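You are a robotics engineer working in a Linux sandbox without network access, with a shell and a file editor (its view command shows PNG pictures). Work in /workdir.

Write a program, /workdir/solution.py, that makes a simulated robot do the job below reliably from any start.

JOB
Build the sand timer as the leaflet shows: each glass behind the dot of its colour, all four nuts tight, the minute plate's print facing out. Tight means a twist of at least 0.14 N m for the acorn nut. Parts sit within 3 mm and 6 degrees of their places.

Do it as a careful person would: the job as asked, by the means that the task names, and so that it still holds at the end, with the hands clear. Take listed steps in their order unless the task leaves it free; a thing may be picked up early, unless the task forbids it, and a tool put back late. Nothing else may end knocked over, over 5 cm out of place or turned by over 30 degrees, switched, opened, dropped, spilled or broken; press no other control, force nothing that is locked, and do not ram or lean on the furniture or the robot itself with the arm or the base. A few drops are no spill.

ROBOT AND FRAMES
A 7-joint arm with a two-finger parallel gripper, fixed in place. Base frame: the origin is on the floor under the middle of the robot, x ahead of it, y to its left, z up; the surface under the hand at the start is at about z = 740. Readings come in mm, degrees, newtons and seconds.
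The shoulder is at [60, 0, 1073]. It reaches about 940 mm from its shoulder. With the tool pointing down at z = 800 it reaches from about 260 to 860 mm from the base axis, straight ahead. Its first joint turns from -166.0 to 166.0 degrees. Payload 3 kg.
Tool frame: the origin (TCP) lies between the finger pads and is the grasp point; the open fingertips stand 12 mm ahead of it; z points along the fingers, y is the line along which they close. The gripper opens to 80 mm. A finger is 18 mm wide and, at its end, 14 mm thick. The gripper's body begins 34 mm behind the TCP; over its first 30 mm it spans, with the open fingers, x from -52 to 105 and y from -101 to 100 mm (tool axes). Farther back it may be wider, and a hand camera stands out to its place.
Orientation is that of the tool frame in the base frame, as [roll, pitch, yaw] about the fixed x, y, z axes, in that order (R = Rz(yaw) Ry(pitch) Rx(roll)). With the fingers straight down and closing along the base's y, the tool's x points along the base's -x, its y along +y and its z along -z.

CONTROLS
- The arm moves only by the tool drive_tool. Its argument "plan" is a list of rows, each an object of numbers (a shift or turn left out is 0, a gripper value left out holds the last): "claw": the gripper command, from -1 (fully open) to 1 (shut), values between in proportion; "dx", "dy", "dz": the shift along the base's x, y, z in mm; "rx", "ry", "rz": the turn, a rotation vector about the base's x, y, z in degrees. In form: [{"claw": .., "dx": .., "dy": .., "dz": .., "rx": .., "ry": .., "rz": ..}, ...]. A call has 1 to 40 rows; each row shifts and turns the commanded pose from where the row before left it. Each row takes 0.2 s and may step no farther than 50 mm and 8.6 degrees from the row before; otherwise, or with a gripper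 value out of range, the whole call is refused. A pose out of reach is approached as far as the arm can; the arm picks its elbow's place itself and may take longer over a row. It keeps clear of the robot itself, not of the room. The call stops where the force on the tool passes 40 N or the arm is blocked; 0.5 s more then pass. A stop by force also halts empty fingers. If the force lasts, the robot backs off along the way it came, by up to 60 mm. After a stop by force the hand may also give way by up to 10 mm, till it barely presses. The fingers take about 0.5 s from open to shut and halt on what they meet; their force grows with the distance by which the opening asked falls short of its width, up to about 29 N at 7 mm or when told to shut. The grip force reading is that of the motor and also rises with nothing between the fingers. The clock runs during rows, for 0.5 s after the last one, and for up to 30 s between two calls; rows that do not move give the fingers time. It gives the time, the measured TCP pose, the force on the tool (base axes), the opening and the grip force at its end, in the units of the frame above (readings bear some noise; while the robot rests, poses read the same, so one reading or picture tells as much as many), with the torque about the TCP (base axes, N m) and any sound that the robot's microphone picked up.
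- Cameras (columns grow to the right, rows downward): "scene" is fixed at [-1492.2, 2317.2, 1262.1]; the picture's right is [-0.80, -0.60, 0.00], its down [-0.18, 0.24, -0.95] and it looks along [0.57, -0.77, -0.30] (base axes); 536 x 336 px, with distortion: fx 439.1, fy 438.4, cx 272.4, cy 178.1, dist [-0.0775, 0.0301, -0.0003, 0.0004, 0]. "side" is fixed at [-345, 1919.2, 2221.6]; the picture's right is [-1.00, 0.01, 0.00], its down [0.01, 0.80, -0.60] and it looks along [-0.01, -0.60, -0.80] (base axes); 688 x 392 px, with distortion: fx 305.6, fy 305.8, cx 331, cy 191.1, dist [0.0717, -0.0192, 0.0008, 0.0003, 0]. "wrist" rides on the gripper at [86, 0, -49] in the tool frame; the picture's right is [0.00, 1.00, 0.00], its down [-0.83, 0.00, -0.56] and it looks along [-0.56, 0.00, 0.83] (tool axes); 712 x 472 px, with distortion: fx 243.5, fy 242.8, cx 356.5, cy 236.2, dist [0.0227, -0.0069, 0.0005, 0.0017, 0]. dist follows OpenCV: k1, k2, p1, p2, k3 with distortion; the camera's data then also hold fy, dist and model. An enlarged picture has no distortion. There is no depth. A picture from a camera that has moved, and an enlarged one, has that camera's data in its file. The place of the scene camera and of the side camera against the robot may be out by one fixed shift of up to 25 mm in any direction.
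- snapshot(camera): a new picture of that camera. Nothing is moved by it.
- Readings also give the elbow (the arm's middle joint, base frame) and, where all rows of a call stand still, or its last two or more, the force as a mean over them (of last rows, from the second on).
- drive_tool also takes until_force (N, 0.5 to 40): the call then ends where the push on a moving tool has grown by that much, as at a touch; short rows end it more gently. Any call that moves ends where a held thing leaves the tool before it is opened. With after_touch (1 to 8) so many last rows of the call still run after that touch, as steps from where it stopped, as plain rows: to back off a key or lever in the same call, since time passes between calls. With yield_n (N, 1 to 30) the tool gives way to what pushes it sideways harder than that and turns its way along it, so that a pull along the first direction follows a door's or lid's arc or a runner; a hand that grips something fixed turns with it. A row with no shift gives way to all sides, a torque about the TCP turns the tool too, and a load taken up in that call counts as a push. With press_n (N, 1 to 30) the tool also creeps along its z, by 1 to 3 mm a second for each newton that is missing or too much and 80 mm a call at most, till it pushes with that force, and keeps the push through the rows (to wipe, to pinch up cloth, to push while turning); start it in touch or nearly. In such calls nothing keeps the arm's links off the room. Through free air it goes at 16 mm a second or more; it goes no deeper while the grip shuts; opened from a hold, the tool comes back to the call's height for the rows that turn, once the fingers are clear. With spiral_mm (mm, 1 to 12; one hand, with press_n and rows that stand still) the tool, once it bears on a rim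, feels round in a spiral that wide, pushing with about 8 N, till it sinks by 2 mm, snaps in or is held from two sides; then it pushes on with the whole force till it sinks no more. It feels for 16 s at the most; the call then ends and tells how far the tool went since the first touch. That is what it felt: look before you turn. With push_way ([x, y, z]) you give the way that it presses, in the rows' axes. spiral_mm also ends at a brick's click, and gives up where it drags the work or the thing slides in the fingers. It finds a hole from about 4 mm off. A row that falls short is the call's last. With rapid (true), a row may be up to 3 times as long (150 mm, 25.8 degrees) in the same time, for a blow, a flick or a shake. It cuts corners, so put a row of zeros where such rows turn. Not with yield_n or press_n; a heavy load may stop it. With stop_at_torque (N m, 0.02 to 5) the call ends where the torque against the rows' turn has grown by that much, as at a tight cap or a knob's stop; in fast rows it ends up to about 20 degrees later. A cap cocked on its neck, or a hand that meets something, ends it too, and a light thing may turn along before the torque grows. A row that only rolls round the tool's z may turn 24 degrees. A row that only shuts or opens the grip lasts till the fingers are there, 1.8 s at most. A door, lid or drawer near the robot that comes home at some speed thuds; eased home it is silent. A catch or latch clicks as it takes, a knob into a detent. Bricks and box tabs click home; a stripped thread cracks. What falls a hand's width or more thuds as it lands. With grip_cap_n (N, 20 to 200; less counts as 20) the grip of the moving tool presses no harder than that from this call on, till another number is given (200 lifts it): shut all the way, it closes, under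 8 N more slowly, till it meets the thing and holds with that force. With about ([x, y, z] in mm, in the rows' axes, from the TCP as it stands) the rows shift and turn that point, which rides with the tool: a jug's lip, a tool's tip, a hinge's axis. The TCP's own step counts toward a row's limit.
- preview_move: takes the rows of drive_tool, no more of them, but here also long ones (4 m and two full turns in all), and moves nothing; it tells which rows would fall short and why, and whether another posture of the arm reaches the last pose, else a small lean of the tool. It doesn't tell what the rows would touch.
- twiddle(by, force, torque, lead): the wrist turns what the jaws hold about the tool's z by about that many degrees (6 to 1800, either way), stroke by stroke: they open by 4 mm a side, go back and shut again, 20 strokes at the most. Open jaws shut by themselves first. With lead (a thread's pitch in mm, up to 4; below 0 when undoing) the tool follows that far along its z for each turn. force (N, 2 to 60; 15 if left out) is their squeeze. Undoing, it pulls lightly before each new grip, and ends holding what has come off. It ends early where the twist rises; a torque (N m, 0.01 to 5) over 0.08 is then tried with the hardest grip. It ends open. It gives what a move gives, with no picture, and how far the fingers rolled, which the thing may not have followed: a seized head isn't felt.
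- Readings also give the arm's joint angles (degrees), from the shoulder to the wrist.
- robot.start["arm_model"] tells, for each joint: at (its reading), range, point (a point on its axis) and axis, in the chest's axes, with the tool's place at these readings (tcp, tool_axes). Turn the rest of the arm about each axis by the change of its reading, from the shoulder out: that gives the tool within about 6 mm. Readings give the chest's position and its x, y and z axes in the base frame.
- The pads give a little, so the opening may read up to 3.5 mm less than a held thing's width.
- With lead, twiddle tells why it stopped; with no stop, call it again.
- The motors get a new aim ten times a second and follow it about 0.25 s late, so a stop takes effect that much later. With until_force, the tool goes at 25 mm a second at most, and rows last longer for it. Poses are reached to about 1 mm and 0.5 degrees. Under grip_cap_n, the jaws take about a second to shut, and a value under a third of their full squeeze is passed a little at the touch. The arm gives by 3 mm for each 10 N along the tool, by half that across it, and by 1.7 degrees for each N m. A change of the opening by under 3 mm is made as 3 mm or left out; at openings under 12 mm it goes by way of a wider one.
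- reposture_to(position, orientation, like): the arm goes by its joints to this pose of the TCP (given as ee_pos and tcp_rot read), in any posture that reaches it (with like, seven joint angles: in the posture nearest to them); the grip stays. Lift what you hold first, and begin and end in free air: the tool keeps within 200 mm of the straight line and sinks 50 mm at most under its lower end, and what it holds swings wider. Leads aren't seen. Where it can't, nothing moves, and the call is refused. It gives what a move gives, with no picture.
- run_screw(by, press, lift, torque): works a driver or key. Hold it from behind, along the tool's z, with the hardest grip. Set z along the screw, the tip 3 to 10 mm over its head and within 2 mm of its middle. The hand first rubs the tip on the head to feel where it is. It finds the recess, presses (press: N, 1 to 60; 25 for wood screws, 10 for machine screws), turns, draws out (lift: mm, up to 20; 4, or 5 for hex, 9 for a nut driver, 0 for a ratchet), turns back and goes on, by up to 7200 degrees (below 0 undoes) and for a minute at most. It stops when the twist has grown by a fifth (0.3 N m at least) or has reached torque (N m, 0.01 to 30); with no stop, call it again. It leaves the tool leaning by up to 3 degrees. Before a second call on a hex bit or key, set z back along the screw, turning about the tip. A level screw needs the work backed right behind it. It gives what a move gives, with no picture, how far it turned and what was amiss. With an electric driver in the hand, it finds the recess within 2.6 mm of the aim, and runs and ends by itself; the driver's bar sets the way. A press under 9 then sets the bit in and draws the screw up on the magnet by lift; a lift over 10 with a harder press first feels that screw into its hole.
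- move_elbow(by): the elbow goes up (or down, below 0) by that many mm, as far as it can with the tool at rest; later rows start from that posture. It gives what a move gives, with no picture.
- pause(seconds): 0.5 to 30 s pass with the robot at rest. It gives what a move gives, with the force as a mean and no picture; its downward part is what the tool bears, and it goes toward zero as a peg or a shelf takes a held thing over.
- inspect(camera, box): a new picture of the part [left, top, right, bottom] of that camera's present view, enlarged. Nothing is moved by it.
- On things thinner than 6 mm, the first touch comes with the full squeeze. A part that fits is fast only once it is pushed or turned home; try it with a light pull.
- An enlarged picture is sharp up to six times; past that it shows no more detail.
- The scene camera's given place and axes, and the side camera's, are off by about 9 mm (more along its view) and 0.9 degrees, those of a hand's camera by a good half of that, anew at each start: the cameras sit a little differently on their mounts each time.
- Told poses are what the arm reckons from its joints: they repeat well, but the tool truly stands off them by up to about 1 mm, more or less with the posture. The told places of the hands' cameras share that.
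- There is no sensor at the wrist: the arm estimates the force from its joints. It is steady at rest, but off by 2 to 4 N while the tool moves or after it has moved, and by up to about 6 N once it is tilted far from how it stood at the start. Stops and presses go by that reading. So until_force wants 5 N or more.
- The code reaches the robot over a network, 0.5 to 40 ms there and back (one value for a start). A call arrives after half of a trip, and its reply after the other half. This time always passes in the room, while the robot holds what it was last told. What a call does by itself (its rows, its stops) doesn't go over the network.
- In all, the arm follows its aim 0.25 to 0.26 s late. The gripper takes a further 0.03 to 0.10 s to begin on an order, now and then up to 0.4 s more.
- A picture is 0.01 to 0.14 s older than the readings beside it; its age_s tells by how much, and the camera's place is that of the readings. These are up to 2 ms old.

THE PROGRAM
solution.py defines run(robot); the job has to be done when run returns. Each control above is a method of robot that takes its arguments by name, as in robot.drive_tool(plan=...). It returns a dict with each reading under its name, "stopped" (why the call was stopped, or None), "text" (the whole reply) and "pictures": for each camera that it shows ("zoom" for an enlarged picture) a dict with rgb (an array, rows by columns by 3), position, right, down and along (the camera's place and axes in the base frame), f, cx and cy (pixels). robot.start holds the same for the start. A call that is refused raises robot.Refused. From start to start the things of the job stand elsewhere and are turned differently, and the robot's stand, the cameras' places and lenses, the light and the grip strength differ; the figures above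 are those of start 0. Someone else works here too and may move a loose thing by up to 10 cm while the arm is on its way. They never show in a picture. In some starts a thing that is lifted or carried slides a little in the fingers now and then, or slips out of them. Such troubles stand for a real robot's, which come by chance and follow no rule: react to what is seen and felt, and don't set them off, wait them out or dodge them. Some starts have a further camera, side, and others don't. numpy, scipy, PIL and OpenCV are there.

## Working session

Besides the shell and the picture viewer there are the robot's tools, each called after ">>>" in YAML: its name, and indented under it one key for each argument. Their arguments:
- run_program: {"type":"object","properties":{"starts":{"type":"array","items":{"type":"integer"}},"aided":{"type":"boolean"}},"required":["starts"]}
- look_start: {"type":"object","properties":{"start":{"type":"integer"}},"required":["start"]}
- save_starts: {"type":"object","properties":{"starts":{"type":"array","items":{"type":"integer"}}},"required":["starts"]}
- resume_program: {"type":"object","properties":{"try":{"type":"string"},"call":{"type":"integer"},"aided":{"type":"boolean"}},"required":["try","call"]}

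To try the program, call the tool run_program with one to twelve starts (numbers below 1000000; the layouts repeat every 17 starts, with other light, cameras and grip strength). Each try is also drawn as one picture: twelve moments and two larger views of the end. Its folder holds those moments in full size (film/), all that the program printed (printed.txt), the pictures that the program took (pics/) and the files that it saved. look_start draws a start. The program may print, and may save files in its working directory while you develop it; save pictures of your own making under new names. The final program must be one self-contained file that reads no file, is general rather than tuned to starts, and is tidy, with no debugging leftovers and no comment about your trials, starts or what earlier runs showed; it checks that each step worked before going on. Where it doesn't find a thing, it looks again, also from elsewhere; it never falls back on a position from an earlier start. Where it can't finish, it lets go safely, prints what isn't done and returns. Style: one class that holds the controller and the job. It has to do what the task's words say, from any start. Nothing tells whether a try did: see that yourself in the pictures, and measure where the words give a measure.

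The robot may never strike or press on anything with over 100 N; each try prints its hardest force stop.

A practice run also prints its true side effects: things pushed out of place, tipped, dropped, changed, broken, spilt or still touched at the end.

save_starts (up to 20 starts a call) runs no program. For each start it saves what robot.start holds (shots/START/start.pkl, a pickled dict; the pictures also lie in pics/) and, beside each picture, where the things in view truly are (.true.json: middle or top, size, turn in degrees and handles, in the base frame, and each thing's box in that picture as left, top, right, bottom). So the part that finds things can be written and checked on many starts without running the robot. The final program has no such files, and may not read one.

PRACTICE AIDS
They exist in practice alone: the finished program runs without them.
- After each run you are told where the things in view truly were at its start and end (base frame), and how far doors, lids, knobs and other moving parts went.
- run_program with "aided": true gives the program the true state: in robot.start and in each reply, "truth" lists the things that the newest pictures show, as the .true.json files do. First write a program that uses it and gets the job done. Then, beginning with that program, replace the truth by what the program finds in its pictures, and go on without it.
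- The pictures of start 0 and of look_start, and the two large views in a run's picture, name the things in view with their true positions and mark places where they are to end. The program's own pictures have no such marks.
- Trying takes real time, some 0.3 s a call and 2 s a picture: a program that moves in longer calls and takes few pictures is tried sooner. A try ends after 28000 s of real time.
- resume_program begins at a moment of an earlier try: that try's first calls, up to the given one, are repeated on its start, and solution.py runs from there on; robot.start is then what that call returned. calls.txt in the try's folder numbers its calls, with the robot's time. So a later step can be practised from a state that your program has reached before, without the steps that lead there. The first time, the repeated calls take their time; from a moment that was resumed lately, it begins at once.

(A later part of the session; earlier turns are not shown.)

```bash
cd /workdir; cat src/a_head.py src/b_geom.py src/c_shapes.py src/d_vision.py src/e_hand.py
```

```text
"""Builds the sand timer in the leaflet's order, guided by the wrist camera and by touch.

Lengths are in mm, angles in degrees, and poses are 4 x 4 matrices in the robot's base frame.
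"""
from itertools import permutations, product
from types import SimpleNamespace

import cv2
import numpy as np
from scipy.optimize import least_squares
from scipy.spatial import ConvexHull, KDTree
from scipy.spatial.transform import Rotation


# ---------------------------------------------------------------- geometry

def shift(x=0.0, y=0.0, z=0.0):
    pose = np.eye(4)
    pose[:3, 3] = x, y, z
    return pose


def turn(x=0.0, y=0.0, z=0.0):
    """The pose that turns by a rotation vector."""
    pose = np.eye(4)
    pose[:3, :3] = Rotation.from_rotvec([x, y, z], degrees=True).as_matrix()
    return pose


def inverse(pose):
    result = np.eye(4)
    result[:3, :3] = pose[:3, :3].T
    result[:3, 3] = -pose[:3, :3].T @ pose[:3, 3]
    return result


def apply(pose, points):
    return np.asarray(points, float) @ pose[:3, :3].T + pose[:3, 3]


def nudge(pose, step):
    """Shifts a pose by step[:3] and turns it about its own origin by step[3:], in base axes."""
    result = turn(*step[3:]) @ pose
    result[:3, 3] = pose[:3, 3] + step[:3]
    return result


def difference(start, goal):
    """The step with which nudge leads from start to goal."""
    rotation = Rotation.from_matrix(goal[:3, :3] @ start[:3, :3].T).as_rotvec(degrees=True)
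    return np.r_[goal[:3, 3] - start[:3, 3], rotation]


def heading(vector):
    return np.degrees(np.arctan2(vector[1], vector[0]))


def unit(vector):
    return vector / np.maximum(np.linalg.norm(vector, axis=-1, keepdims=True), 1e-9)


def angle_between(a, b):
    return np.degrees(np.arccos(np.clip(unit(np.asarray(a, float)) @ unit(np.asarray(b, float)), -1, 1)))


def corners(xs, ys, zs):
    return np.array(list(product(xs, ys, zs)), float)


def circle_edge(x, y, z, radius, spacing=1.5):
    """Points along a level circle, each with its tangent, as rows of six numbers."""
    a = np.linspace(0, 2 * np.pi, max(12, int(2 * np.pi * radius / spacing)), endpoint=False)
    return np.c_[x + radius * np.cos(a), y + radius * np.sin(a), z + 0 * a, -np.sin(a), np.cos(a), 0 * a]


def line_edge(a, b, spacing=3.0):
    a, b = np.asarray(a, float), np.asarray(b, float)
    count = max(1, int(np.linalg.norm(b - a) / spacing))
    points = a + np.outer((np.arange(count) + 0.5) / count, b - a)
    return np.c_[points, np.tile(unit(b - a), (count, 1))]


# ---------------------------------------------------------------- the kit

def mirrored(half, length):
    return half + [(r, length - z) for r, z in reversed(half)]


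def lathe(profile, rims, rings=(), solid=None):
    """The edges of a turned part, as a function of the eye's place.

    The profile lists (radius, height) from the bottom's middle round to the top's middle. Rims are the indices
    of its sharp corners, rings are further circles, and solid is the part of it that can't be seen through.
    """
    profile = np.array(profile, float)
    raster = np.zeros((1100, 220), np.uint8)
    cv2.fillPoly(raster, [np.round(np.array(solid or profile) * 10 + [0, 20]).astype(np.int32)], 1)
    raster = cv2.erode(raster, np.ones((5, 5), np.uint8))
    slope = unit(np.diff(profile, axis=0))
    normals = np.c_[slope[:, 1], -slope[:, 0]]
    steps = np.r_[np.arange(0.4, 4, 0.4), np.arange(4, 36, 1.0), np.arange(36, 100, 2.5)]

    def edges(eye):
        rows = [circle_edge(0, 0, z, r) for r, z in rings]
        for i, (r, z) in enumerate(profile[1:-1], 1):
            if r > 0:
                rim = circle_edge(0, 0, z, r, 1.2)
                sight = eye - rim[:, :3]
                facing = np.c_[(sight[:, :2] * rim[:, :2]).sum(1) / r, sight[:, 2]] @ normals[i - 1:i + 1].T > 0
                rows.append(rim[facing.any(1) if i in rims else facing[:, 0] != facing[:, 1]])
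        for (r0, z0), (r1, z1), (nr, nz) in zip(profile, profile[1:], normals):
            cosine = (nr * r0 - nz * (eye[2] - z0)) / (nr * np.hypot(*eye[:2]) + 1e-9)
            if nr > 0.1 and abs(cosine) < 1:
                for a in np.radians(heading(eye)) + np.arccos(cosine) * np.array([-1, 1]):
                    c, s = np.cos(a), np.sin(a)
                    rows.append(line_edge([r0 * c, r0 * s, z0], [r1 * c, r1 * s, z1], 1.2))
        rows = np.vstack(rows)
        ray = rows[:, None, :3] + steps[:, None] * unit(eye - rows[:, :3])[:, None]
        column = np.minimum(np.hypot(ray[..., 0], ray[..., 1]) * 10, 219).astype(int)
        return rows[~raster[np.clip(ray[..., 2] * 10 + 20, 0, 1099).astype(int), column].any(1)]

    return edges


def slab_edges(outline, low, high, eye):
    """The edges that an eye sees of a slab whose outline runs counter-clockwise."""
    rows = []
    near, far = (high, low) if eye[2] > (low + high) / 2 else (low, high)
    for a, b in zip(outline, np.roll(outline, -1, 0)):
        rows.append(line_edge([*a, near], [*b, near]))
        if (b - a)[1] * (eye[0] - a[0]) > (b - a)[0] * (eye[1] - a[1]):
            rows.append(line_edge([*a, far], [*b, far]))
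    return np.vstack(rows)


def four_quarters(quarter):
    half = quarter + [(-x, y) for x, y in reversed(quarter)]
    return np.array(half + [(-x, -y) for x, y in half], float)


# The base's frame lies on the table under the middle pocket; x runs along it and -y is its front.
DECK = 22.0
POCKETS = (-46.0, 0.0, 46.0)
RODS = tuple(product((-80.0, 80.0), (-28.0, 28.0)))
TOP_SEAT, ROD_TIP = 118.7, 137.0
DOT_Y, SLOT_Y, SLOT_END, SLOT_DEPTH = -30.0, -57.0, 65.7, 8.0
BASE_OUTLINE = four_quarters([(105, 46), (103.4, 52), (99, 56.4), (93, 58)]) - [0, 12]
TOP_OUTLINE = four_quarters([(94, 37), (92.5, 40.5), (89, 42), (67.5, 42), (64.5, 40.6), (53, 26.5), (50, 25)])
LEAFLET_WIDTH, LEAFLET_LENGTH, LEAFLET_LEAN = 422.0, 300.0, 30.0


def leaflet_edges(eye):
    left, top_left, right, top_right = apply(shift(z=4.5) @ turn(x=-LEAFLET_LEAN), corners(
        (-LEAFLET_WIDTH / 2, LEAFLET_WIDTH / 2), (0,), (0, LEAFLET_LENGTH)))
    return np.vstack([line_edge(left, right, 6), line_edge(left, top_left, 6), line_edge(right, top_right, 6)])


def base_edges(eye):
    """What shows of the base at every stage of the build: its rim, the dots and the slot."""
    rows = [line_edge([*a, DECK], [*b, DECK]) for a, b in zip(BASE_OUTLINE, np.roll(BASE_OUTLINE, -1, 0))]
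    rows += [circle_edge(x, DOT_Y, DECK, 7.5) for x in POCKETS]
    for side in (-1, 1):
        rows.append(line_edge([-64, SLOT_Y + 2 * side, DECK], [64, SLOT_Y + 2 * side, DECK]))
        rows.append(line_edge([side * SLOT_END, SLOT_Y - 1, DECK], [side * SLOT_END, SLOT_Y + 1, DECK], 0.6))
    return np.vstack(rows)


def bare_base_edges(eye):
    rows = [base_edges(eye)] + [circle_edge(x, 0, DECK, 15.6, 2) for x in POCKETS]
    for x, y in RODS:
        across = 2.9 * unit(np.cross(eye - [x, y, 0], [0, 0, 1]))
        rows += [line_edge([x, y, DECK + 3] + side * across, [x, y, ROD_TIP - 12] + side * across, 5) for side in (-1, 1)]
    return np.vstack(rows)


def top_edges(eye):
    face = 12.0 if eye[2] > 6 else 0.0
    holes = [circle_edge(x, 0, face, 9.0) for x in POCKETS] + [circle_edge(x, y, face, 3.8, 1.0) for x, y in RODS]
    return np.vstack([slab_edges(TOP_OUTLINE, 0, 12, eye)] + holes)


def tip_edges(eye):
    """The end of a rod, in a frame on the table under it: the thread's flanks and the narrower flat on top."""
    across = 2.95 * unit(np.cross(eye, [0, 0, 1]))
    flanks = [line_edge([0, 0, ROD_TIP - 5] + side * across, [0, 0, ROD_TIP - 2] + side * across, 0.4) for side in (-1, 1)]
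    flat = circle_edge(0, 0, ROD_TIP, 2, 0.2)
    return np.vstack([flat[flat[:, :2] @ eye[:2] < 0]] + flanks)


def unblocked(rows, eye, steps):
    """The edge points that the boxes round some steps' parts don't hide from an eye."""
    shapes = [apply(step.pose, np.vstack(SOLIDS[step.kind])) for step in steps]
    boxes = np.reshape([(shape.min(0), shape.max(0)) for shape in shapes], (-1, 2, 1, 3))
    shares = (boxes - rows[:, :3]) / (eye - rows[:, :3] + 1e-9)
    enter, leave = shares.min(1).max(-1), shares.max(1).min(-1)
    return rows[~((enter < leave) & (leave > 0)).any(0)]


def timer_edges(steps):
    """The edges that show of the base with the parts of some steps on it, as a function of the eye's place."""
    def edges(eye):
        rows = [unblocked(base_edges(eye), eye, steps)]
        if any(step.kind == "top" for step in steps):
            top = top_edges(eye - [0, 0, TOP_SEAT]) + [0, 0, TOP_SEAT, 0, 0, 0]
            rows.append(unblocked(top, eye, [step for step in steps if step.kind == "nut"]))
        return np.vstack(rows)

    return edges


def plate_edges(eye):
    """The plate's frame lies on the middle of its lower edge, with the print toward -y."""
    face = np.copysign(1.5, eye[1])
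    rows = [line_edge([-65, y, 32], [65, y, 32]) for y in (-1.5, 1.5)]
    for x in (-65, 65):
        rows += [line_edge([x, face, 9], [x, face, 32], 1), line_edge([x, -1.5, 32], [x, 1.5, 32], 1)]
    return np.vstack(rows)


GLASS_HALF = [(0, 0), (9, 0), (10, 1), (10, 15), (15, 20), (17.1, 25), (17.1, 30), (14.3, 37.5), (8.3, 43.5), (6.8, 47.4)]
PROFILES = {
    "seat": [(0, 0), (13.5, 0), (15.08, 1.5), (15.08, 20), (12.1, 20), (10.6, 18.5), (10.6, 5), (0, 5)],
    "glass": mirrored(GLASS_HALF, 95),
    "cap": [(0, 12), (10.6, 12), (10.6, 1.5), (12.1, 0), (13.58, 0), (13.58, 14.2), (12.8, 15), (8.05, 15), (8.05, 24.5), (5.5, 27), (0, 27)],
    "spindle": mirrored([(0, 20), (3.6, 20), (3.6, 1.5), (5, 0), (9.08, 0), (9.08, 12), (6.6, 15), (8.6, 19), (6.6, 23), (9.08, 38)], 96),
    "nut": [(0, 10), (3, 10), (3, 0.6), (3.6, 0), (10.1, 0), (11.1, 1), (11.1, 14.1), (5, 16.5), (6.55, 20), (5, 25), (0, 28)],
}
EDGES = {
    "seat": lathe(PROFILES["seat"], rims=(3, 4, 5)),
    "glass": lathe(PROFILES["glass"], rims=(5, 6, 8, 11), rings=((17.1, 65), (17.1, 70)),
                   solid=GLASS_HALF[:7] + [(0.5, 36), (0.5, 43.5), (8.3, 43.5), (6.8, 47.5), (8.3, 51.5), (0, 51.5)]),
    "cap": lathe(PROFILES["cap"], rims=(2, 4, 5, 8, 9)),
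    "spindle": lathe(PROFILES["spindle"], rims=(2, 4, 15, 17)),
    "nut": lathe(PROFILES["nut"], rims=(2, 4, 6, 9)),
    "top": top_edges,
    "plate": plate_edges,
}
HEIGHTS = {kind: max(z for _, z in profile) for kind, profile in PROFILES.items()} | {"top": 12, "plate": 32}
RADII = {kind: max(r for r, _ in profile) for kind, profile in PROFILES.items()}
SOLIDS = {kind: [np.vstack([circle_edge(0, 0, z, max(r, 0.1), 4)[:, :3] for r, z in pair]) for pair in zip(profile, profile[1:])]
          for kind, profile in PROFILES.items()}
SOLIDS["top"] = [corners((-94, -56), (-42, 42), (0, 12)), corners((-56, 56), (-25, 25), (0, 12)), corners((56, 94), (-42, 42), (0, 12))]
SOLIDS["plate"] = [corners((-65, 65), (-1.5, 1.5), (0, 32))]

# ---------------------------------------------------------------- pictures

LEVEL = np.eye(6)[[0, 1, 5]]


def stitch(pictures):
    """Joins enlarged pictures from one camera pose into one, of even exposure: its pixels, focal length and centre."""
    focal = max(picture["f"] for picture in pictures)
    spans = [(np.array([(0, 0), p["rgb"].shape[1::-1]]) - [p["cx"], p["cy"]]) * focal / p["f"] for p in pictures]
    low, high = np.min(spans, axis=(0, 1)), np.max(spans, axis=(0, 1))
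    size = tuple(np.round(high - low).astype(int))
    whole = np.full(size[::-1] + (3,), np.nan, np.float32)
    for picture, span in zip(pictures, spans):
        warp = np.c_[np.eye(2) * focal / picture["f"], span[0] - low]
        piece = cv2.warpAffine(picture["rgb"].astype(np.float32), warp, size, borderValue=[np.nan] * 3)
        ratios = (whole / (piece + 0.01))[np.isfinite(whole + piece)]
        whole = np.where(np.isnan(whole), piece * (np.median(ratios) if len(ratios) else 1), whole)
    return whole * 255 / max(255, np.nanmax(whole)), focal, -low


def project(view, points):
    """Pixels and depths of points in a view."""
    local = (np.asarray(points, float) - view.pose[:3, 3]) @ view.pose[:3, :3]
    depth = local[..., 2]
    return local[..., :2] / np.maximum(depth, 1.0)[..., None] * view.focal + view.centre, depth


def cast(view, pixels, height):
    """Where the rays through pixels meet the level plane at a height."""
    flat = (np.asarray(pixels, float) - view.centre) / view.focal
    rays = np.concatenate([flat, np.ones_like(flat[..., :1])], -1) @ view.pose[:3, :3].T
    return view.pose[:3, 3] + rays * ((height - view.pose[2, 3]) / np.minimum(rays[..., 2:], -1e-3))


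def in_frame(view, pixels, border=3):
    rows, columns = view.rgb.shape[:2]
    return ((pixels > border) & (pixels < [columns - 1 - border, rows - 1 - border])).all(-1)


def crop(views, point, radius, most=3):
    """The parts of the views that show a place best, at most so many."""
    found = []
    for view in views:
        pixel, depth = project(view, point)
        if depth > 30 and in_frame(view, pixel) and not view.hidden[int(pixel[1]), int(pixel[0])]:
            box = project(view, point + corners(*[(-radius, radius)] * 3))[0]
            (left, top), (right, bottom) = np.maximum(box.min(0), 0).astype(int), box.max(0).astype(int)
            part = SimpleNamespace(rgb=view.rgb[top:bottom, left:right], hidden=view.hidden[top:bottom, left:right],
                                   centre=view.centre - [left, top], focal=view.focal, pose=view.pose, table=view.table)
            shown = (~part.hidden).sum() / np.prod(np.ptp(box, axis=0))
            found.append((shown * view.focal / np.linalg.norm(point - view.pose[:3, 3]), part))
    return [part for _, part in sorted(found, key=lambda entry: -entry[0])[:most]]


def sample(image, pixels):
    pixels = pixels.astype(np.float32)
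    return cv2.remap(image, pixels[..., 0], pixels[..., 1], cv2.INTER_LINEAR, borderMode=cv2.BORDER_REPLICATE)


def find_edges(view):
    """Adds to a view its colour gradients and, for eight directions, the distance to the nearest edge."""
    if hasattr(view, "tensor"):
        return
    smooth = cv2.GaussianBlur(view.rgb.astype(np.float32), (0, 0), 1.1)
    gx, gy = (cv2.Sobel(smooth, cv2.CV_32F, *order, scale=1 / 8) for order in ((1, 0), (0, 1)))
    view.tensor = np.dstack([(gx * gx).sum(2), (gx * gy).sum(2), (gy * gy).sum(2)])
    xx, xy, yy = view.tensor.transpose(2, 0, 1)
    strength = np.sqrt((xx + yy + np.hypot(xx - yy, 2 * xy)) / 2)
    direction = np.arctan2(2 * xy, xx - yy) / 2
    view.floor = max(1.6, 2.8 * float(np.percentile(strength, 35)))
    dx, dy = ((strength * 50 * f(direction)).astype(np.int16) for f in (np.cos, np.sin))
    edges = cv2.Canny(dx, dy, 50 * view.floor, 90 * view.floor, L2gradient=True) > 0
    view.distance = []
    for index in range(8):
        along = np.abs((direction - index * np.pi / 8 + np.pi / 2) % np.pi - np.pi / 2) < 0.36
        view.distance.append(cv2.distanceTransform((~(edges & along)).astype(np.uint8), cv2.DIST_L2, 3))
    view.distance = np.minimum(view.distance, 255).astype(np.uint8)


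def outline(view, edges, pose):
    """A model's edge points that a view can show: their places, pixels and normals in the picture."""
    rows = edges(apply(inverse(pose), view.pose[:3, 3]))
    points = apply(pose, rows[:, :3])
    pixels, depth = project(view, points)
    along = unit(project(view, points + 0.1 * rows[:, 3:] @ pose[:3, :3].T)[0] - pixels)
    keep = (depth > 20) & in_frame(view, pixels)
    keep[keep] = ~view.hidden[tuple(pixels[keep].astype(int).T[::-1])]
    return points[keep], pixels[keep], along[keep, ::-1] * [1, -1]


def edge_distance(view, pixels, normals):
    find_edges(view)
    index = np.round(np.arctan2(normals[..., 1], normals[..., 0]) / (np.pi / 8)).astype(int) % 8
    column = np.clip(np.round(pixels[..., 0]).astype(int), 0, view.rgb.shape[1] - 1)
    row = np.clip(np.round(pixels[..., 1]).astype(int), 0, view.rgb.shape[0] - 1)
    return view.distance[index, row, column].astype(np.float32)


def match_shifts(views, edges, pose, shifts, slack):
    """For each shift of a pose, the share of the model's edges within slack mm of an edge in the pictures."""
    total, count = np.zeros(len(shifts)), 0
    for view in views:
        points, _, normals = outline(view, edges, pose)
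        if len(points):
            every = 1 + len(points) // 250
            pixels, depth = project(view, points[::every] + shifts[:, None])
            allowed = np.maximum(1.5, slack * view.focal / np.median(depth))
            total += np.exp(-(edge_distance(view, pixels, normals[::every]) / allowed) ** 2).sum(1) * every
            count += pixels.shape[1] * every
    return total / max(count, 30)


def match(views, edges, pose, slack=0.35):
    return match_shifts(views, edges, pose, np.zeros((1, 3)), slack)[0]


def grid_shifts(reach, step, axes=np.eye(3)[:2]):
    ticks = np.arange(-round(reach / step), round(reach / step) + 1) * step
    return np.array(list(product(ticks, repeat=len(axes)))) @ axes


def snap(view, edges, pose, reach):
    """Pairs model edge points with the picture's edges up to reach mm away: points, pixels, normals."""
    find_edges(view)
    points, pixels, normals = outline(view, edges, pose)
    if len(points) < 3:
        return points[:0], pixels[:0], normals[:0]
    span = max(2.0, reach * view.focal / np.median(project(view, points)[1]))
    offsets = np.arange(-np.ceil(span) - 1, np.ceil(span) + 1.5, 0.5)
    probes = pixels[:, None] + offsets[:, None] * normals[:, None]
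    xx, xy, yy = sample(view.tensor, probes).transpose(2, 0, 1)
    nx, ny = normals[:, :1], normals[:, 1:]
    across = np.sqrt(np.maximum(nx * nx * xx + 2 * nx * ny * xy + ny * ny * yy, 0))
    before, here, after = across[:, :-4], across[:, 2:-2], across[:, 4:]
    peak = (here >= before) & (here > after) & (here > view.floor) & (here ** 2 > 0.75 * (xx + yy)[:, 2:-2])
    merit = peak * np.sqrt(here) * np.exp(-(offsets[2:-2] / span) ** 2)
    at = np.arange(len(points)), merit.argmax(1)
    bend = np.minimum(before[at] - 2 * here[at] + after[at], -1e-6)
    offset = offsets[2:-2][at[1]] + np.clip((before[at] - after[at]) / (2 * bend), -0.6, 0.6)
    found = merit[at] > 0
    return points[found], (pixels + offset[:, None] * normals)[found], normals[found]


def refine(views, edges, pose, freedom, reaches=(1.5, 1.0, 0.6, 0.4, 0.4)):
    """Fits a pose to the pictures' edges.

    The rows of freedom are the steps (as for nudge) that the pose may take, each as long as it is likely.
    """
    freedom = np.asarray(freedom, float)
    total = np.zeros(len(freedom))
    for reach in reaches:
        slopes, errors = [np.zeros((0, len(freedom)))], [np.zeros(0)]
        for view in views:
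            points, targets, normals = snap(view, edges, pose, reach)
            pixels, depth = project(view, points)
            moves = freedom[:, None, :3] + np.cross(np.radians(freedom[:, None, 3:]), points - pose[:3, 3])
            scale = depth / view.focal
            slopes.append((((project(view, points + 1e-3 * moves)[0] - pixels) * 1e3 * normals).sum(-1) * scale).T)
            errors.append(((targets - pixels) * normals).sum(-1) * scale)
        slopes, errors = np.concatenate(slopes), np.concatenate(errors)
        step = np.zeros(len(freedom))
        for width in (reach, reach / 2, reach / 3):
            weights = 4 / (1 + ((errors - slopes @ step) / width) ** 2) ** 2
            step = np.linalg.solve(slopes.T * weights @ slopes + np.eye(len(freedom)), slopes.T * weights @ errors - total)
        total += step
        pose = nudge(pose, step @ freedom)
    return pose



# ---------------------------------------------------------------- the hand

BODY = [corners((-20, 20), (-103, 103), (-35, -85)),
        corners((-32, 32), (-103, 103), (-83, -115)),
        corners((-52, 0), (-18.5, 18.5), (-45, -115)),
        np.array([(x, y, z) for x, z in ((30, -86), (96, -46), (113, -68), (113, -115), (30, -115)) for y in (-13, 13)]),
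        corners((-70, 110), (-45, 45), (-112, -215))]
FINGER = [corners((-9.2, 9.2), (0, 14.2), (12.2, -5.5)),
          np.r_[corners((-10, 10), (6, 16), (-5,)), corners((-11, 11), (6, 27), (-28, -40))],
          corners((-11, 11), (0, 27), (-28, -40))]


def fingers(gap):
    return [(solid + [0, gap / 2, 0]) * [1, side, 1] for solid in FINGER for side in (-1, 1)]


def hide(view, solids):
    """Marks as hidden what lies behind some convex solids."""
    mask = view.hidden.astype(np.uint8)
    for solid in solids:
        pixels = np.clip(project(view, solid)[0], -9000, 9000)
        cv2.fillConvexPoly(mask, cv2.convexHull(pixels.astype(np.int32)), 1)
    view.hidden = mask > 0


def hide_hand(view, tool, gap, margin):
    solids = fingers(gap) + [corners((-21, 21), (-103, 103), (-36, -42))]
    hide(view, [apply(tool, solid + margin * np.sign(solid - solid.mean(0))) for solid in solids])
```

```bash
cd /workdir; cat src/f_scene.py
```

```text
# ---------------------------------------------------------------- finding things

# The kit's colours as polygons over log(red / green) and log(blue / green), each less that of the table.
TINTS = {
    "table": [(-0.15, -0.15), (0.06, -0.15), (0.06, 0.09), (-0.15, 0.09)],
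    "steel": [(0.08, 0.03), (0.28, 0.03), (0.26, 0.3), (0, 0.3), (0, 0.12), (0.08, 0.1)],
    "ivory": [(0.1, -0.12), (0.29, -0.12), (0.29, 0.02), (0.1, 0.02)],
    "wood": [(0.3, -0.06), (0.4, -0.05), (0.56, -0.35), (0.62, -0.55), (0.47, -0.55), (0.3, -0.35)],
    "walnut": [(0.29, 0.2), (0.3, 0.05), (0.41, -0.05), (0.57, -0.35), (0.72, -0.4), (0.68, -0.1), (0.42, 0.2)],
    "yellow": [(0, -2), (0.8, -2), (0.62, -0.6), (0.46, -0.55), (0.29, -0.35), (0.15, -0.25), (0, -0.3)],
    "red": [(0.72, -0.2), (2, -0.2), (2, 0.5), (0.55, 0.5), (0.6, 0.1)],
    "blue": [(-0.5, 0.36), (0.35, 0.36), (0.35, 2), (-0.5, 2)],
}
PALETTE = np.zeros((256, 256), np.uint8)
for number, polygon in enumerate(TINTS.values(), 1):
    cv2.fillPoly(PALETTE, [np.round(np.array(polygon) * 64 + 128).astype(np.int32)], number)
COLOURS = {"seat": ("wood",), "cap": ("steel",), "nut": ("yellow",), "spindle": ("wood",), "glass": ("blue", "yellow", "red")}
FLOORS = {"glass": (0, 6), "spindle": (0, 8)}
# The leans in which a part that is not upright may come to rest.
LEANS = {"seat": (90, 180), "glass": (90,), "cap": (90, 118, 180), "spindle": (90,), "nut": (90, 117)}
LEAST_SCORE = {"seat": 0.74, "glass": 0.55, "cap": 0.6, "spindle": 0.55, "top": 0.5, "nut": 0.65, "plate": 0.45}
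SURE_SCORE = {"seat": 0.82, "glass": 0.55, "cap": 0.66, "spindle": 0.55, "nut": 0.88}
SANDS = ("blue", "yellow", "red")
CELL, CELLS = 3.0, (560, 760)
MAP = np.array([[CELL, 0, -500], [0, CELL, -1140], [0, 0, 1]])


def tint(rgb):
    level = np.log(cv2.GaussianBlur(rgb.astype(np.float32), (0, 0), 0.8) + 6)
    return level[..., ::2] - level[..., 1:2]


def table_tint(rgb):
    """The table's tint in a picture that shows mostly table."""
    tints = tint(rgb).reshape(-1, 2)[::7]
    middle = np.median(tints[tints[:, 0] <= np.percentile(tints[:, 0], 40)], axis=0)
    return np.median(tints[(np.abs(tints - middle) < 0.08).all(1)], axis=0)


def coloured(view, *colours):
    """The mask of a view's pixels that have one of some colours."""
    if not hasattr(view, "colours"):
        index = np.clip((tint(view.rgb) - view.table) * 64 + 128.5, 0, 255).astype(np.uint8)
        view.colours = PALETTE[index[..., 1], index[..., 0]] * ~view.hidden
    return np.isin(np.arange(256), [1 + list(TINTS).index(colour) for colour in colours])[view.colours]


def flatten(view, mask, height):
    """A view's mask as it falls on the map of a level plane, from 0 to 1."""
    plane = (inverse(view.pose) @ shift(z=height))[:3, [0, 1, 3]] @ MAP
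    lens = np.array([[view.focal, 0, view.centre[0]], [0, view.focal, view.centre[1]], [0, 0, 1]])
    return cv2.warpPerspective(mask.astype(np.float32), lens @ plane, CELLS, flags=cv2.INTER_LINEAR | cv2.WARP_INVERSE_MAP)


def votes(views, height, *colours):
    """For each cell of the map at a height, the share of the views of it that show one of some colours."""
    seen = sum(flatten(view, ~view.hidden, height) for view in views)
    return sum(flatten(view, coloured(view, *colours), height) for view in views) / np.maximum(seen, 1.5)


def seen_through(views, height):
    """The cells of the map at a height through which some view shows the bare table."""
    masks = (morph(coloured(view, "table"), cv2.MORPH_ERODE, 3) for view in views)
    return sum(flatten(view, mask, height) for view, mask in zip(views, masks)) > 0.8


def cell_points(cells):
    return cells * CELL + MAP[:2, 2]


def cells_within(points):
    """The cells of the map inside the convex hull of some points."""
    hull = cv2.convexHull(np.round((points[:, :2] - MAP[:2, 2]) / CELL).astype(np.int32))
    return cv2.fillConvexPoly(np.zeros(CELLS[::-1], np.uint8), hull, 1) > 0


def morph(mask, operation, size):
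    disc = np.hypot(*np.indices((size, size)) - size // 2) < size / 2
    return cv2.morphologyEx(mask.astype(np.uint8), operation, disc.astype(np.uint8)) > 0


def oblong(cells):
    """The smallest oblong round some cells: its pose, with x along it, its length and its width."""
    middle, (length, width), angle = cv2.minAreaRect(cell_points(cells).astype(np.float32))
    return shift(*middle) @ turn(z=angle + 90 * (width > length)), max(length, width) + CELL, min(length, width) + CELL


def patches(mask):
    """For each patch of a mask: its pixels, as rows of column and row."""
    count, labels, boxes, _ = cv2.connectedComponentsWithStats(mask.astype(np.uint8))
    return [np.argwhere(labels[y:y + h, x:x + w] == label)[:, ::-1] + [x, y]
            for label, (x, y, w, h, area) in enumerate(boxes) if label and area > 3]


def find_base(views, table):
    """The base's pose, found by its row of three dots, and the dots' colours from -x to +x."""
    best = 0.3, None, None
    for view in views:
        dots = []
        for colour in SANDS:
            for patch in patches(coloured(view, colour)):
                points = cast(view, patch, table + DECK)
                if all(5 < side < 22 for side in cv2.minAreaRect(points[:, :2].astype(np.float32))[1]):
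                    dots.append((colour, points.mean(0)))
        for row in permutations(dots, 3):
            colours, (first, middle, last) = zip(*row)
            if len(set(colours)) == 3 and abs(np.linalg.norm(last - first) - 92) < 7 \
                    and np.linalg.norm(first + last - 2 * middle) < 6:
                pose = shift(*middle) @ turn(z=heading(last - first)) @ shift(0, -DOT_Y, -DECK)
                near = crop([view], pose[:3, 3], 130)
                pose = refine(near, base_edges, pose, 2 * np.eye(6), (4, 2, 1))
                score = match(near, base_edges, pose, 1.0) - match(near, base_edges, pose @ shift(0, 2 * DOT_Y) @ turn(z=180), 1.0) / 2
                if score > best[0]:
                    best = score, shift(*apply(pose, [0, 0, DECK])[:2], table) @ turn(z=heading(pose[:3, 0])), colours
    return best[1:]


def calibrate(views, base):
    """From views of the base: the correction to the camera's told pose, the base's pose and the misfit in mm."""
    pairs = []
    for view in views:
        guesses = search([view], bare_base_edges, base, grid_shifts(24, 2), 3)[0], find_base([view], base[2, 3])[0]
        poses = [refine([view], bare_base_edges, guess, 3 * np.eye(6), (4, 3, 2, 1, 0.6, 0.4))
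                 for guess in guesses if guess is not None]
        pose = max(poses, key=lambda pose: match([view], bare_base_edges, pose))
        points, pixels, normals = snap(view, bare_base_edges, pose, 0.5)
        if match([view], bare_base_edges, pose) > 0.8 and len(points) > 250:
            pairs.append((view, apply(inverse(pose), points), pixels, normals))

    def unpack(x):
        return shift(*x[:3]) @ turn(*x[3:6]), nudge(base, np.r_[x[6:9], 0, 0, x[9]])

    def errors(x):
        correction, pose = unpack(x)
        rows = [x[:10] / [20, 20, 20, 2, 2, 2, 50, 50, 0.25, 10], x[10:] / np.tile([0.2] * 3 + [0.04] * 3, len(pairs))]
        for (view, points, pixels, normals), play in zip(pairs, x[10:].reshape(-1, 6)):
            camera = SimpleNamespace(pose=nudge(view.pose @ correction, play), focal=view.focal, centre=view.centre)
            seen, depth = project(camera, apply(pose, points))
            rows.append(((seen - pixels) * normals).sum(1) * depth / view.focal * 3)
        return np.concatenate(rows)

    if len(pairs) < 3:
        return np.eye(4), base, np.inf
    rough = least_squares(errors, np.zeros(10 + 6 * len(pairs)), max_nfev=8)
    fit = least_squares(errors, rough.x, loss="soft_l1", max_nfev=12)
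    return *unpack(fit.x), np.abs(fit.x[10:].reshape(-1, 6)[:, :3]).max()


def find_table(bare):
    """The corners of the table's top, counter-clockwise, from the cells seen bare."""
    pose, length, width = oblong(max(patches(morph(bare, cv2.MORPH_OPEN, 5)), key=len))
    return apply(pose, np.array([(1, 1, 0), (-1, 1, 0), (-1, -1, 0), (1, -1, 0)]) * [length / 2, width / 2, 0])


def find_leaflet(views, table, covered):
    """The leaflet's pose, at the middle of its foot with y leading back, from the cells that it covers."""
    paper = covered & (votes(views, table, "steel", "ivory") > 0.5)
    sheets = patches(morph(paper, cv2.MORPH_OPEN, 5))
    if not sheets:
        return None
    hull = cv2.convexHull(cell_points(max(sheets, key=len)).astype(np.float32))
    hull = cv2.approxPolyDP(hull, 8, True)[:, 0]
    sides = [shift(*(a + b) / 2, table) @ turn(z=heading(b - a)) for a, b in zip(hull, np.roll(hull, -1, 0))]
    poses = []
    for side in sides:
        if side[:2, 1] @ unit(side[:2, 3]) > 0.7:
            near = crop(views, side[:3, 3] + [0, 0, 20], 260, 4)
            shifts = grid_shifts(1, 1 / 20, side[:3, :2].T * [[100], [20]])
            pose = shift(*shifts[match_shifts(near, leaflet_edges, side, shifts, 5).argmax()]) @ side
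            pose = refine(near, leaflet_edges, pose, LEVEL * 5, (10, 6, 3, 2))
            poses.append((match(near, leaflet_edges, pose, 3), pose))
    score, pose = max(poses, key=lambda entry: entry[0], default=(0, None))
    return pose if score > 0.5 else None


def foot_of(kind, pose):
    """The height of a part's lowest point."""
    return apply(pose, np.vstack(SOLIDS[kind]))[:, 2].min()


def resting(kind, spot, yaw, lean):
    """The pose of a part that leans by some angle and touches the level of a spot."""
    pose = turn(z=yaw) @ turn(y=lean) @ shift(z=-HEIGHTS[kind] / 2)
    return shift(*spot) @ shift(z=-foot_of(kind, pose)) @ pose


def middle_of(part):
    return apply(part.pose, [0, 0, HEIGHTS[part.kind] / 2])


def is_upright(part):
    return part.pose[2, 2] > 0.9


def search(views, edges, pose, shifts, slack):
    """The best of some shifts of a pose, and its match."""
    scores = match_shifts(views, edges, pose, shifts, slack)
    return shift(*shifts[scores.argmax()]) @ pose, scores.max()


def overlap(views, kind, pose):
    """How well a turned part's silhouette agrees with what is not bare table in the views, from 0 to 1."""
    both = either = 0
    for view in views:
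        shape = SimpleNamespace(**{**vars(view), "hidden": np.zeros_like(view.hidden)})
        hide(shape, [apply(pose, solid) for solid in SOLIDS[kind]])
        scale = view.focal / project(view, pose[:3, 3])[1]
        around = cv2.distanceTransform((~shape.hidden).astype(np.uint8), cv2.DIST_L2, 3) < 7 * scale
        seen = np.where(shape.hidden, ~coloured(view, "table"), coloured(view, *COLOURS[kind])) & around & ~view.hidden
        both += (seen & shape.hidden).sum() / scale
        either += ((seen | shape.hidden) & ~view.hidden).sum() / scale
    return both / max(either, 1)


def settle(views, kind, pose, freedom):
    """A part fitted to the views from a close guess, with its score."""
    pose = refine(views, EDGES[kind], pose, freedom)
    score = match(views, EDGES[kind], pose, 0.5)
    if kind in ("seat", "cap", "nut"):
        share = 0.25 if kind == "cap" else 0.5
        score += share * (overlap(views, kind, pose) - score)
    return SimpleNamespace(kind=kind, pose=pose, score=score, colour=None)


def best_of(parts):
    return max(parts, key=lambda part: part.score)


def locate_standing(views, kind, place, reach, table):
    """A turned part that stands within reach of a place, on the table or in its holder."""
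    near = crop(views, np.r_[place[:2], table + HEIGHTS[kind] / 2], HEIGHTS[kind] / 2 + reach + 8)
    guesses = [search(near, EDGES[kind], shift(*place[:2], table + floor), grid_shifts(reach, 1.5), 1.5)[0]
               for floor in FLOORS.get(kind, (0,))]
    return best_of(settle(near, kind, guess, LEVEL[:2]) for guess in guesses)


def locate_fallen(views, kind, place, reach, floor):
    """A turned part that lies or stands on its head within reach of a place; for a glass that is the sand's place."""
    height = HEIGHTS[kind]
    near = crop(views, np.r_[place[:2], floor + RADII[kind]], height * (0.8 if kind == "glass" else 0.5) + reach + 8)
    yaws = {"glass": range(0, 360, 6), "spindle": range(0, 180, 6)}.get(kind, range(0, 360, 20))
    rests = [resting(kind, [*place[:2], floor], yaw, lean) @ shift(z=24 * (kind == "glass"))
             for lean in LEANS[kind] for yaw in (yaws if lean < 180 else [0])]
    rests = [search(near, EDGES[kind], pose, grid_shifts(reach, 1.5), 1.5) for pose in rests]
    rests.sort(key=lambda entry: -entry[1] - overlap(near, kind, entry[0]))
    return best_of(settle(near, kind, pose, LEVEL * [[1], [1], [5]]) for pose, _ in rests[:4])


def locate_top(views, guess):
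    """The top, level or propped on something, from a guess at its outline on the table."""
    near = crop(views, guess[:3, 3], 125)
    shifts = np.vstack([grid_shifts(12, 3) + [0, 0, z] for z in (0, 6, 12, 18)])
    leans = (0, 0), (-8, 0), (8, 0), (0, -7), (0, 7)
    guesses = [search(near, top_edges, guess @ turn(z=a) @ turn(*lean), shifts, 3) for a in (-4, 0, 4) for lean in leans]
    guesses.sort(key=lambda entry: -entry[1])
    return best_of(settle(near, "top", refine(near, top_edges, pose, 3 * np.eye(6), (5, 3, 2)), np.eye(6))
                   for pose, _ in guesses[:3])


def print_seen(views, pose):
    """The share of the plate's -y face that the views show in the colours of its printed dots."""
    face = apply(pose, corners(np.arange(-63, 63.5, 0.5), (-1.5,), np.arange(13, 30)))
    shares = [0.0]
    for view in views:
        pixels = project(view, face)[0]
        if angle_between(view.pose[:3, 3] - pose[:3, 3], -pose[:3, 1]) < 72 and in_frame(view, pixels).all():
            shares.append(coloured(view, "red", "blue")[tuple(pixels.round().astype(int).T[::-1])].mean())
    return max(shares)


def locate_plate(views, guess):
    """The plate standing in its block, from a guess at the block's outline."""
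    near = crop(views, guess[:3, 3], 90, 4)
    shifts = grid_shifts(1, 1 / 10, guess[:3, :2].T * [[14], [10]])
    pose = max((search(near, plate_edges, guess @ turn(z=a), shifts, 1.5) for a in range(-8, 9, 2)), key=lambda entry: entry[1])[0]
    plate = settle(near, "plate", pose, LEVEL)
    front, back = print_seen(views, plate.pose), print_seen(views, plate.pose @ turn(z=180))
    plate.pose = plate.pose @ turn(z=180 * (back > front))
    plate.score *= max(front, back) > 0.004
    return plate


def peaks(scores, least, spacing, most):
    """The places of the highest cells of a map."""
    scores, found = scores.copy(), []
    while len(found) < most and scores.max() > least:
        cell = np.unravel_index(scores.argmax(), scores.shape)[::-1]
        found.append(cell_points(np.array(cell)))
        cv2.circle(scores, tuple(map(int, cell)), int(spacing / CELL), 0, -1)
    return found


def spots(scores, radius):
    """How much each cell of a map stands out as the middle of a round spot."""
    inner, outer = (int(2 * r / CELL) | 1 for r in (0.7 * radius, radius + 10))
    ring = cv2.circle(np.zeros((outer + 2, outer + 2), np.float32), (outer // 2 + 1,) * 2, outer // 2, 1)
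    return cv2.blur(scores, (inner, inner)) - cv2.filter2D(scores, -1, ring / ring.sum())


def oblongs(mask, lengths, widths):
    """The poses of the patches of a map that have a given size."""
    shapes = [oblong(patch) for size in (5, 11) for patch in patches(morph(mask, cv2.MORPH_OPEN, size))]
    return [pose for pose, length, width in shapes if lengths[0] < length < lengths[1] and widths[0] < width < widths[1]]


def distinct(parts):
    """The parts that pass for real, best first, and one for each place."""
    kept = []
    for part in sorted(parts, key=lambda part: -part.score):
        if part.score > LEAST_SCORE[part.kind] and all(np.linalg.norm(middle_of(part) - middle_of(other)) > 18 for other in kept):
            kept.append(part)
    return kept


def find_turned(views, table, area, kind, colour, count):
    """At most so many turned parts of one kind and colour within an area of the map."""
    height, radius = HEIGHTS[kind], RADII[kind]
    low = votes(views, table + 12, colour) * (area & ~seen_through(views, table + 12))
    if kind == "spindle":
        wood = np.minimum(votes(views, table + 60, colour), votes(views, table + 88, colour))
        seeds = peaks(cv2.blur(wood, (3, 3)) * (area & ~seen_through(views, table + 88)), 0.45, 20, 30)
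    elif kind == "glass":
        seeds = peaks(spots(votes(views, table + 28, colour), 15) * (area & ~seen_through(views, table + 28)), 0.25, 20, 3)
    else:
        seeds = peaks(spots(low, radius) * area, 0.25, 20, 14)
    found = [locate_standing(views, kind, seed, 15 if height > 50 else 8, table) for seed in seeds]
    sure = [part for part in distinct(found) if part.score > SURE_SCORE[kind]]
    if len(sure) < count:
        if height > 50:
            seeds = [cell_points(patch).mean(0) for patch in patches(low > 0.5) if 25 < len(patch) < 350]
        seeds = [seed for seed in seeds if all(np.linalg.norm(seed - part.pose[:2, 3]) > 25 for part in sure)]
        found += [locate_fallen(views, kind, seed, 24 if height > 50 else 8, table) for seed in seeds[:8]]
    return distinct(found)[:count]


def find_parts(views, table, area, wanted):
    """The loose parts within an area of the map, given a list of the kinds and colours wanted."""
    parts = []
    for kind, colour in dict.fromkeys(wanted):
        if kind == "top":
            outlines = oblongs(area & morph(votes(views, table + 20, colour) > 0.5, cv2.MORPH_CLOSE, 7), (150, 230), (50, 125))
            found = distinct(locate_top(views, shift(z=table) @ pose) for pose in outlines)[:1]
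        elif kind == "plate":
            outlines = oblongs(area & ~seen_through(views, table + 8), (70, 145), (28, 64))
            found = distinct(locate_plate(views, shift(z=table + 5) @ pose) for pose in outlines)[:1]
        else:
            found = find_turned(views, table, area, kind, colour, wanted.count((kind, colour)))
        for part in found:
            part.colour = colour
        parts += found
    return parts


def relocate(view, part, reach, table):
    """A loose part as a view shows it, within reach of where it was."""
    if part.kind in PROFILES and not is_upright(part) and HEIGHTS[part.kind] < 50:
        return locate_fallen([view], part.kind, middle_of(part), reach, foot_of(part.kind, part.pose))
    if part.kind in PROFILES and is_upright(part) and part.pose[2, 3] < table + 10:
        found = locate_standing([view], part.kind, part.pose[:3, 3], reach, table)
        found.pose[:3, :3] = part.pose[:3, :3]
        return found
    edges, turns = EDGES[part.kind], (-3, 0, 3) if part.kind in ("top", "plate") else (-8, -4, 0, 4, 8)
    guesses = [search([view], edges, nudge(part.pose, [0, 0, 0, 0, 0, a]), grid_shifts(reach, 1.5), 1.5) for a in turns]
    freedom = np.eye(6) if part.kind == "top" else LEVEL * [[1], [1], [3]]
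    return settle([view], part.kind, max(guesses, key=lambda entry: entry[1])[0], freedom)


def locate_held(view, kind, tool, hold):
    """The pose of a held part as a view shows it, also where it has slid or swung in the fingers."""
    edges, (across, closing, along) = EDGES[kind], tool[:3, :3].T
    freedom, rolls, trust = np.eye(6), (0, -5, 5), 0.05
    if kind == "plate":
        freedom, rolls, trust = LEVEL * [[1], [1], [0.3]], (0,), 0.15
    swings = [tool @ shift(z=PAD) @ turn(roll, a) @ shift(z=-PAD) @ hold for roll in rolls for a in range(-24, 25, 4)]
    guesses = [search([view], edges, pose, grid_shifts(9, 1.5, np.array([across, along])), 1.5) for pose in swings]
    guesses.sort(key=lambda entry: -entry[1])
    poses = [refine([view], edges, pose, freedom) for pose in [tool @ hold] + [pose for pose, _ in guesses[:4]]]
    scores = [match([view], edges, pose, 0.5) for pose in poses]
    scores[0] += trust
    pose = poses[np.argmax(scores)]
    if HEIGHTS[kind] > 50 and angle_between(pose[:3, 2], (tool @ hold)[:3, 2]) < 1.6:
        # The pads square a tall part more truly than a picture can show.
        pose = shift(*apply(pose, [0, 0, 60]) - apply(tool @ hold, [0, 0, 60])) @ tool @ hold
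        pose = refine([view], edges, pose, np.eye(6)[:3], (0.6, 0.4, 0.4))
    return pose


def bright_strip(view, pose):
    """Where, along a pose's y, a view shows the middle of a bright strip, 3 mm wide, that runs along its x."""
    across = np.arange(-8, 8.1, 0.2)
    pixels = project(view, apply(pose, corners(np.arange(-10, 11), across, (0,))))[0].reshape(-1, len(across), 2)
    light = sample(view.rgb, pixels).min(2).mean(0)
    return across[np.convolve(light, np.ones(15), "same").argmax()]


def locate_fitted(view, kind, place, shifts):
    """How far a part sits from its place, searching over some shifts; None if the view doesn't show it there."""
    pose = refine([view], EDGES[kind], search([view], EDGES[kind], place, shifts, 0.7)[0], np.eye(6)[:3])
    return pose[:3, 3] - place[:3, 3] if match([view], EDGES[kind], pose, 0.5) > (0.6 if kind == "nut" else 0.4) else None


def plate_in_slot(end, out):
    """The plate's pose on the base with one end so far out over the slot's rim and the other on the slot's floor."""
    pitch = np.degrees(np.arcsin(SLOT_DEPTH / (130 - out)))
    return shift(end * SLOT_END, SLOT_Y, DECK) @ turn(y=-end * pitch) @ shift(x=end * (out - 65))


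def locate_in_slot(view, base):
    """The plate in the base's slot: its score, the end that stands out (0 for neither), how far, and its top's sway in y."""
    floor = shift(0, SLOT_Y, DECK - SLOT_DEPTH)
    cases = [(0, 0, floor)] + [(end, out, plate_in_slot(end, out)) for end in (-1, 1) for out in range(0, 60, 3)]
    along, across = base[:3, :2].T
    freedom = [[*along, 0, 0, 0], [*across / 3, 0, 0, 0], [0, 0, 0, *along], [0, 0, 0, 0, 0, 0.3]]
    fits = []
    for end, out, pose in cases:
        leaning = [base @ floor @ turn(x=lean) @ inverse(floor) @ pose for lean in range(-8, 9, 2)]
        pose = max(leaning, key=lambda pose: match([view], plate_edges, pose, 1.0))
        pose = refine([view], plate_edges, pose, freedom, (1.0, 0.6, 0.4))
        fits.append(SimpleNamespace(score=match([view], plate_edges, pose, 0.5), end=end, out=out,
                                    sway=apply(inverse(base) @ pose, [0, 0, HEIGHTS["plate"]])[1] - SLOT_Y))
    return best_of(fits)


def find_fixtures(covered, parts, table):
    """Points over the low things that are no loose parts: the racks, the plate's block and whatever else is there."""
    for part in parts:
        if part.pose[2, 3] < table + {"top": 17, "plate": 0}.get(part.kind, 3) or not is_upright(part):
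            covered = covered & ~morph(cells_within(apply(part.pose, np.vstack(SOLIDS[part.kind]))), cv2.MORPH_DILATE, 5)
    points = cell_points(2 * np.argwhere(morph(covered, cv2.MORPH_OPEN, 5)[::2, ::2])[:, ::-1])
    return np.c_[points, np.full(len(points), table + 16)]


def find_walls(outline):
    """The table's edges other than the one toward the robot, as inward normals and offsets: walls may stand there."""
    normals = unit(np.roll(outline, -1, 0) - outline)[:, 1::-1] * [-1, 1]
    return sorted(zip(normals, (normals * outline[:, :2]).sum(1)), key=lambda wall: wall[1])[:3]
```

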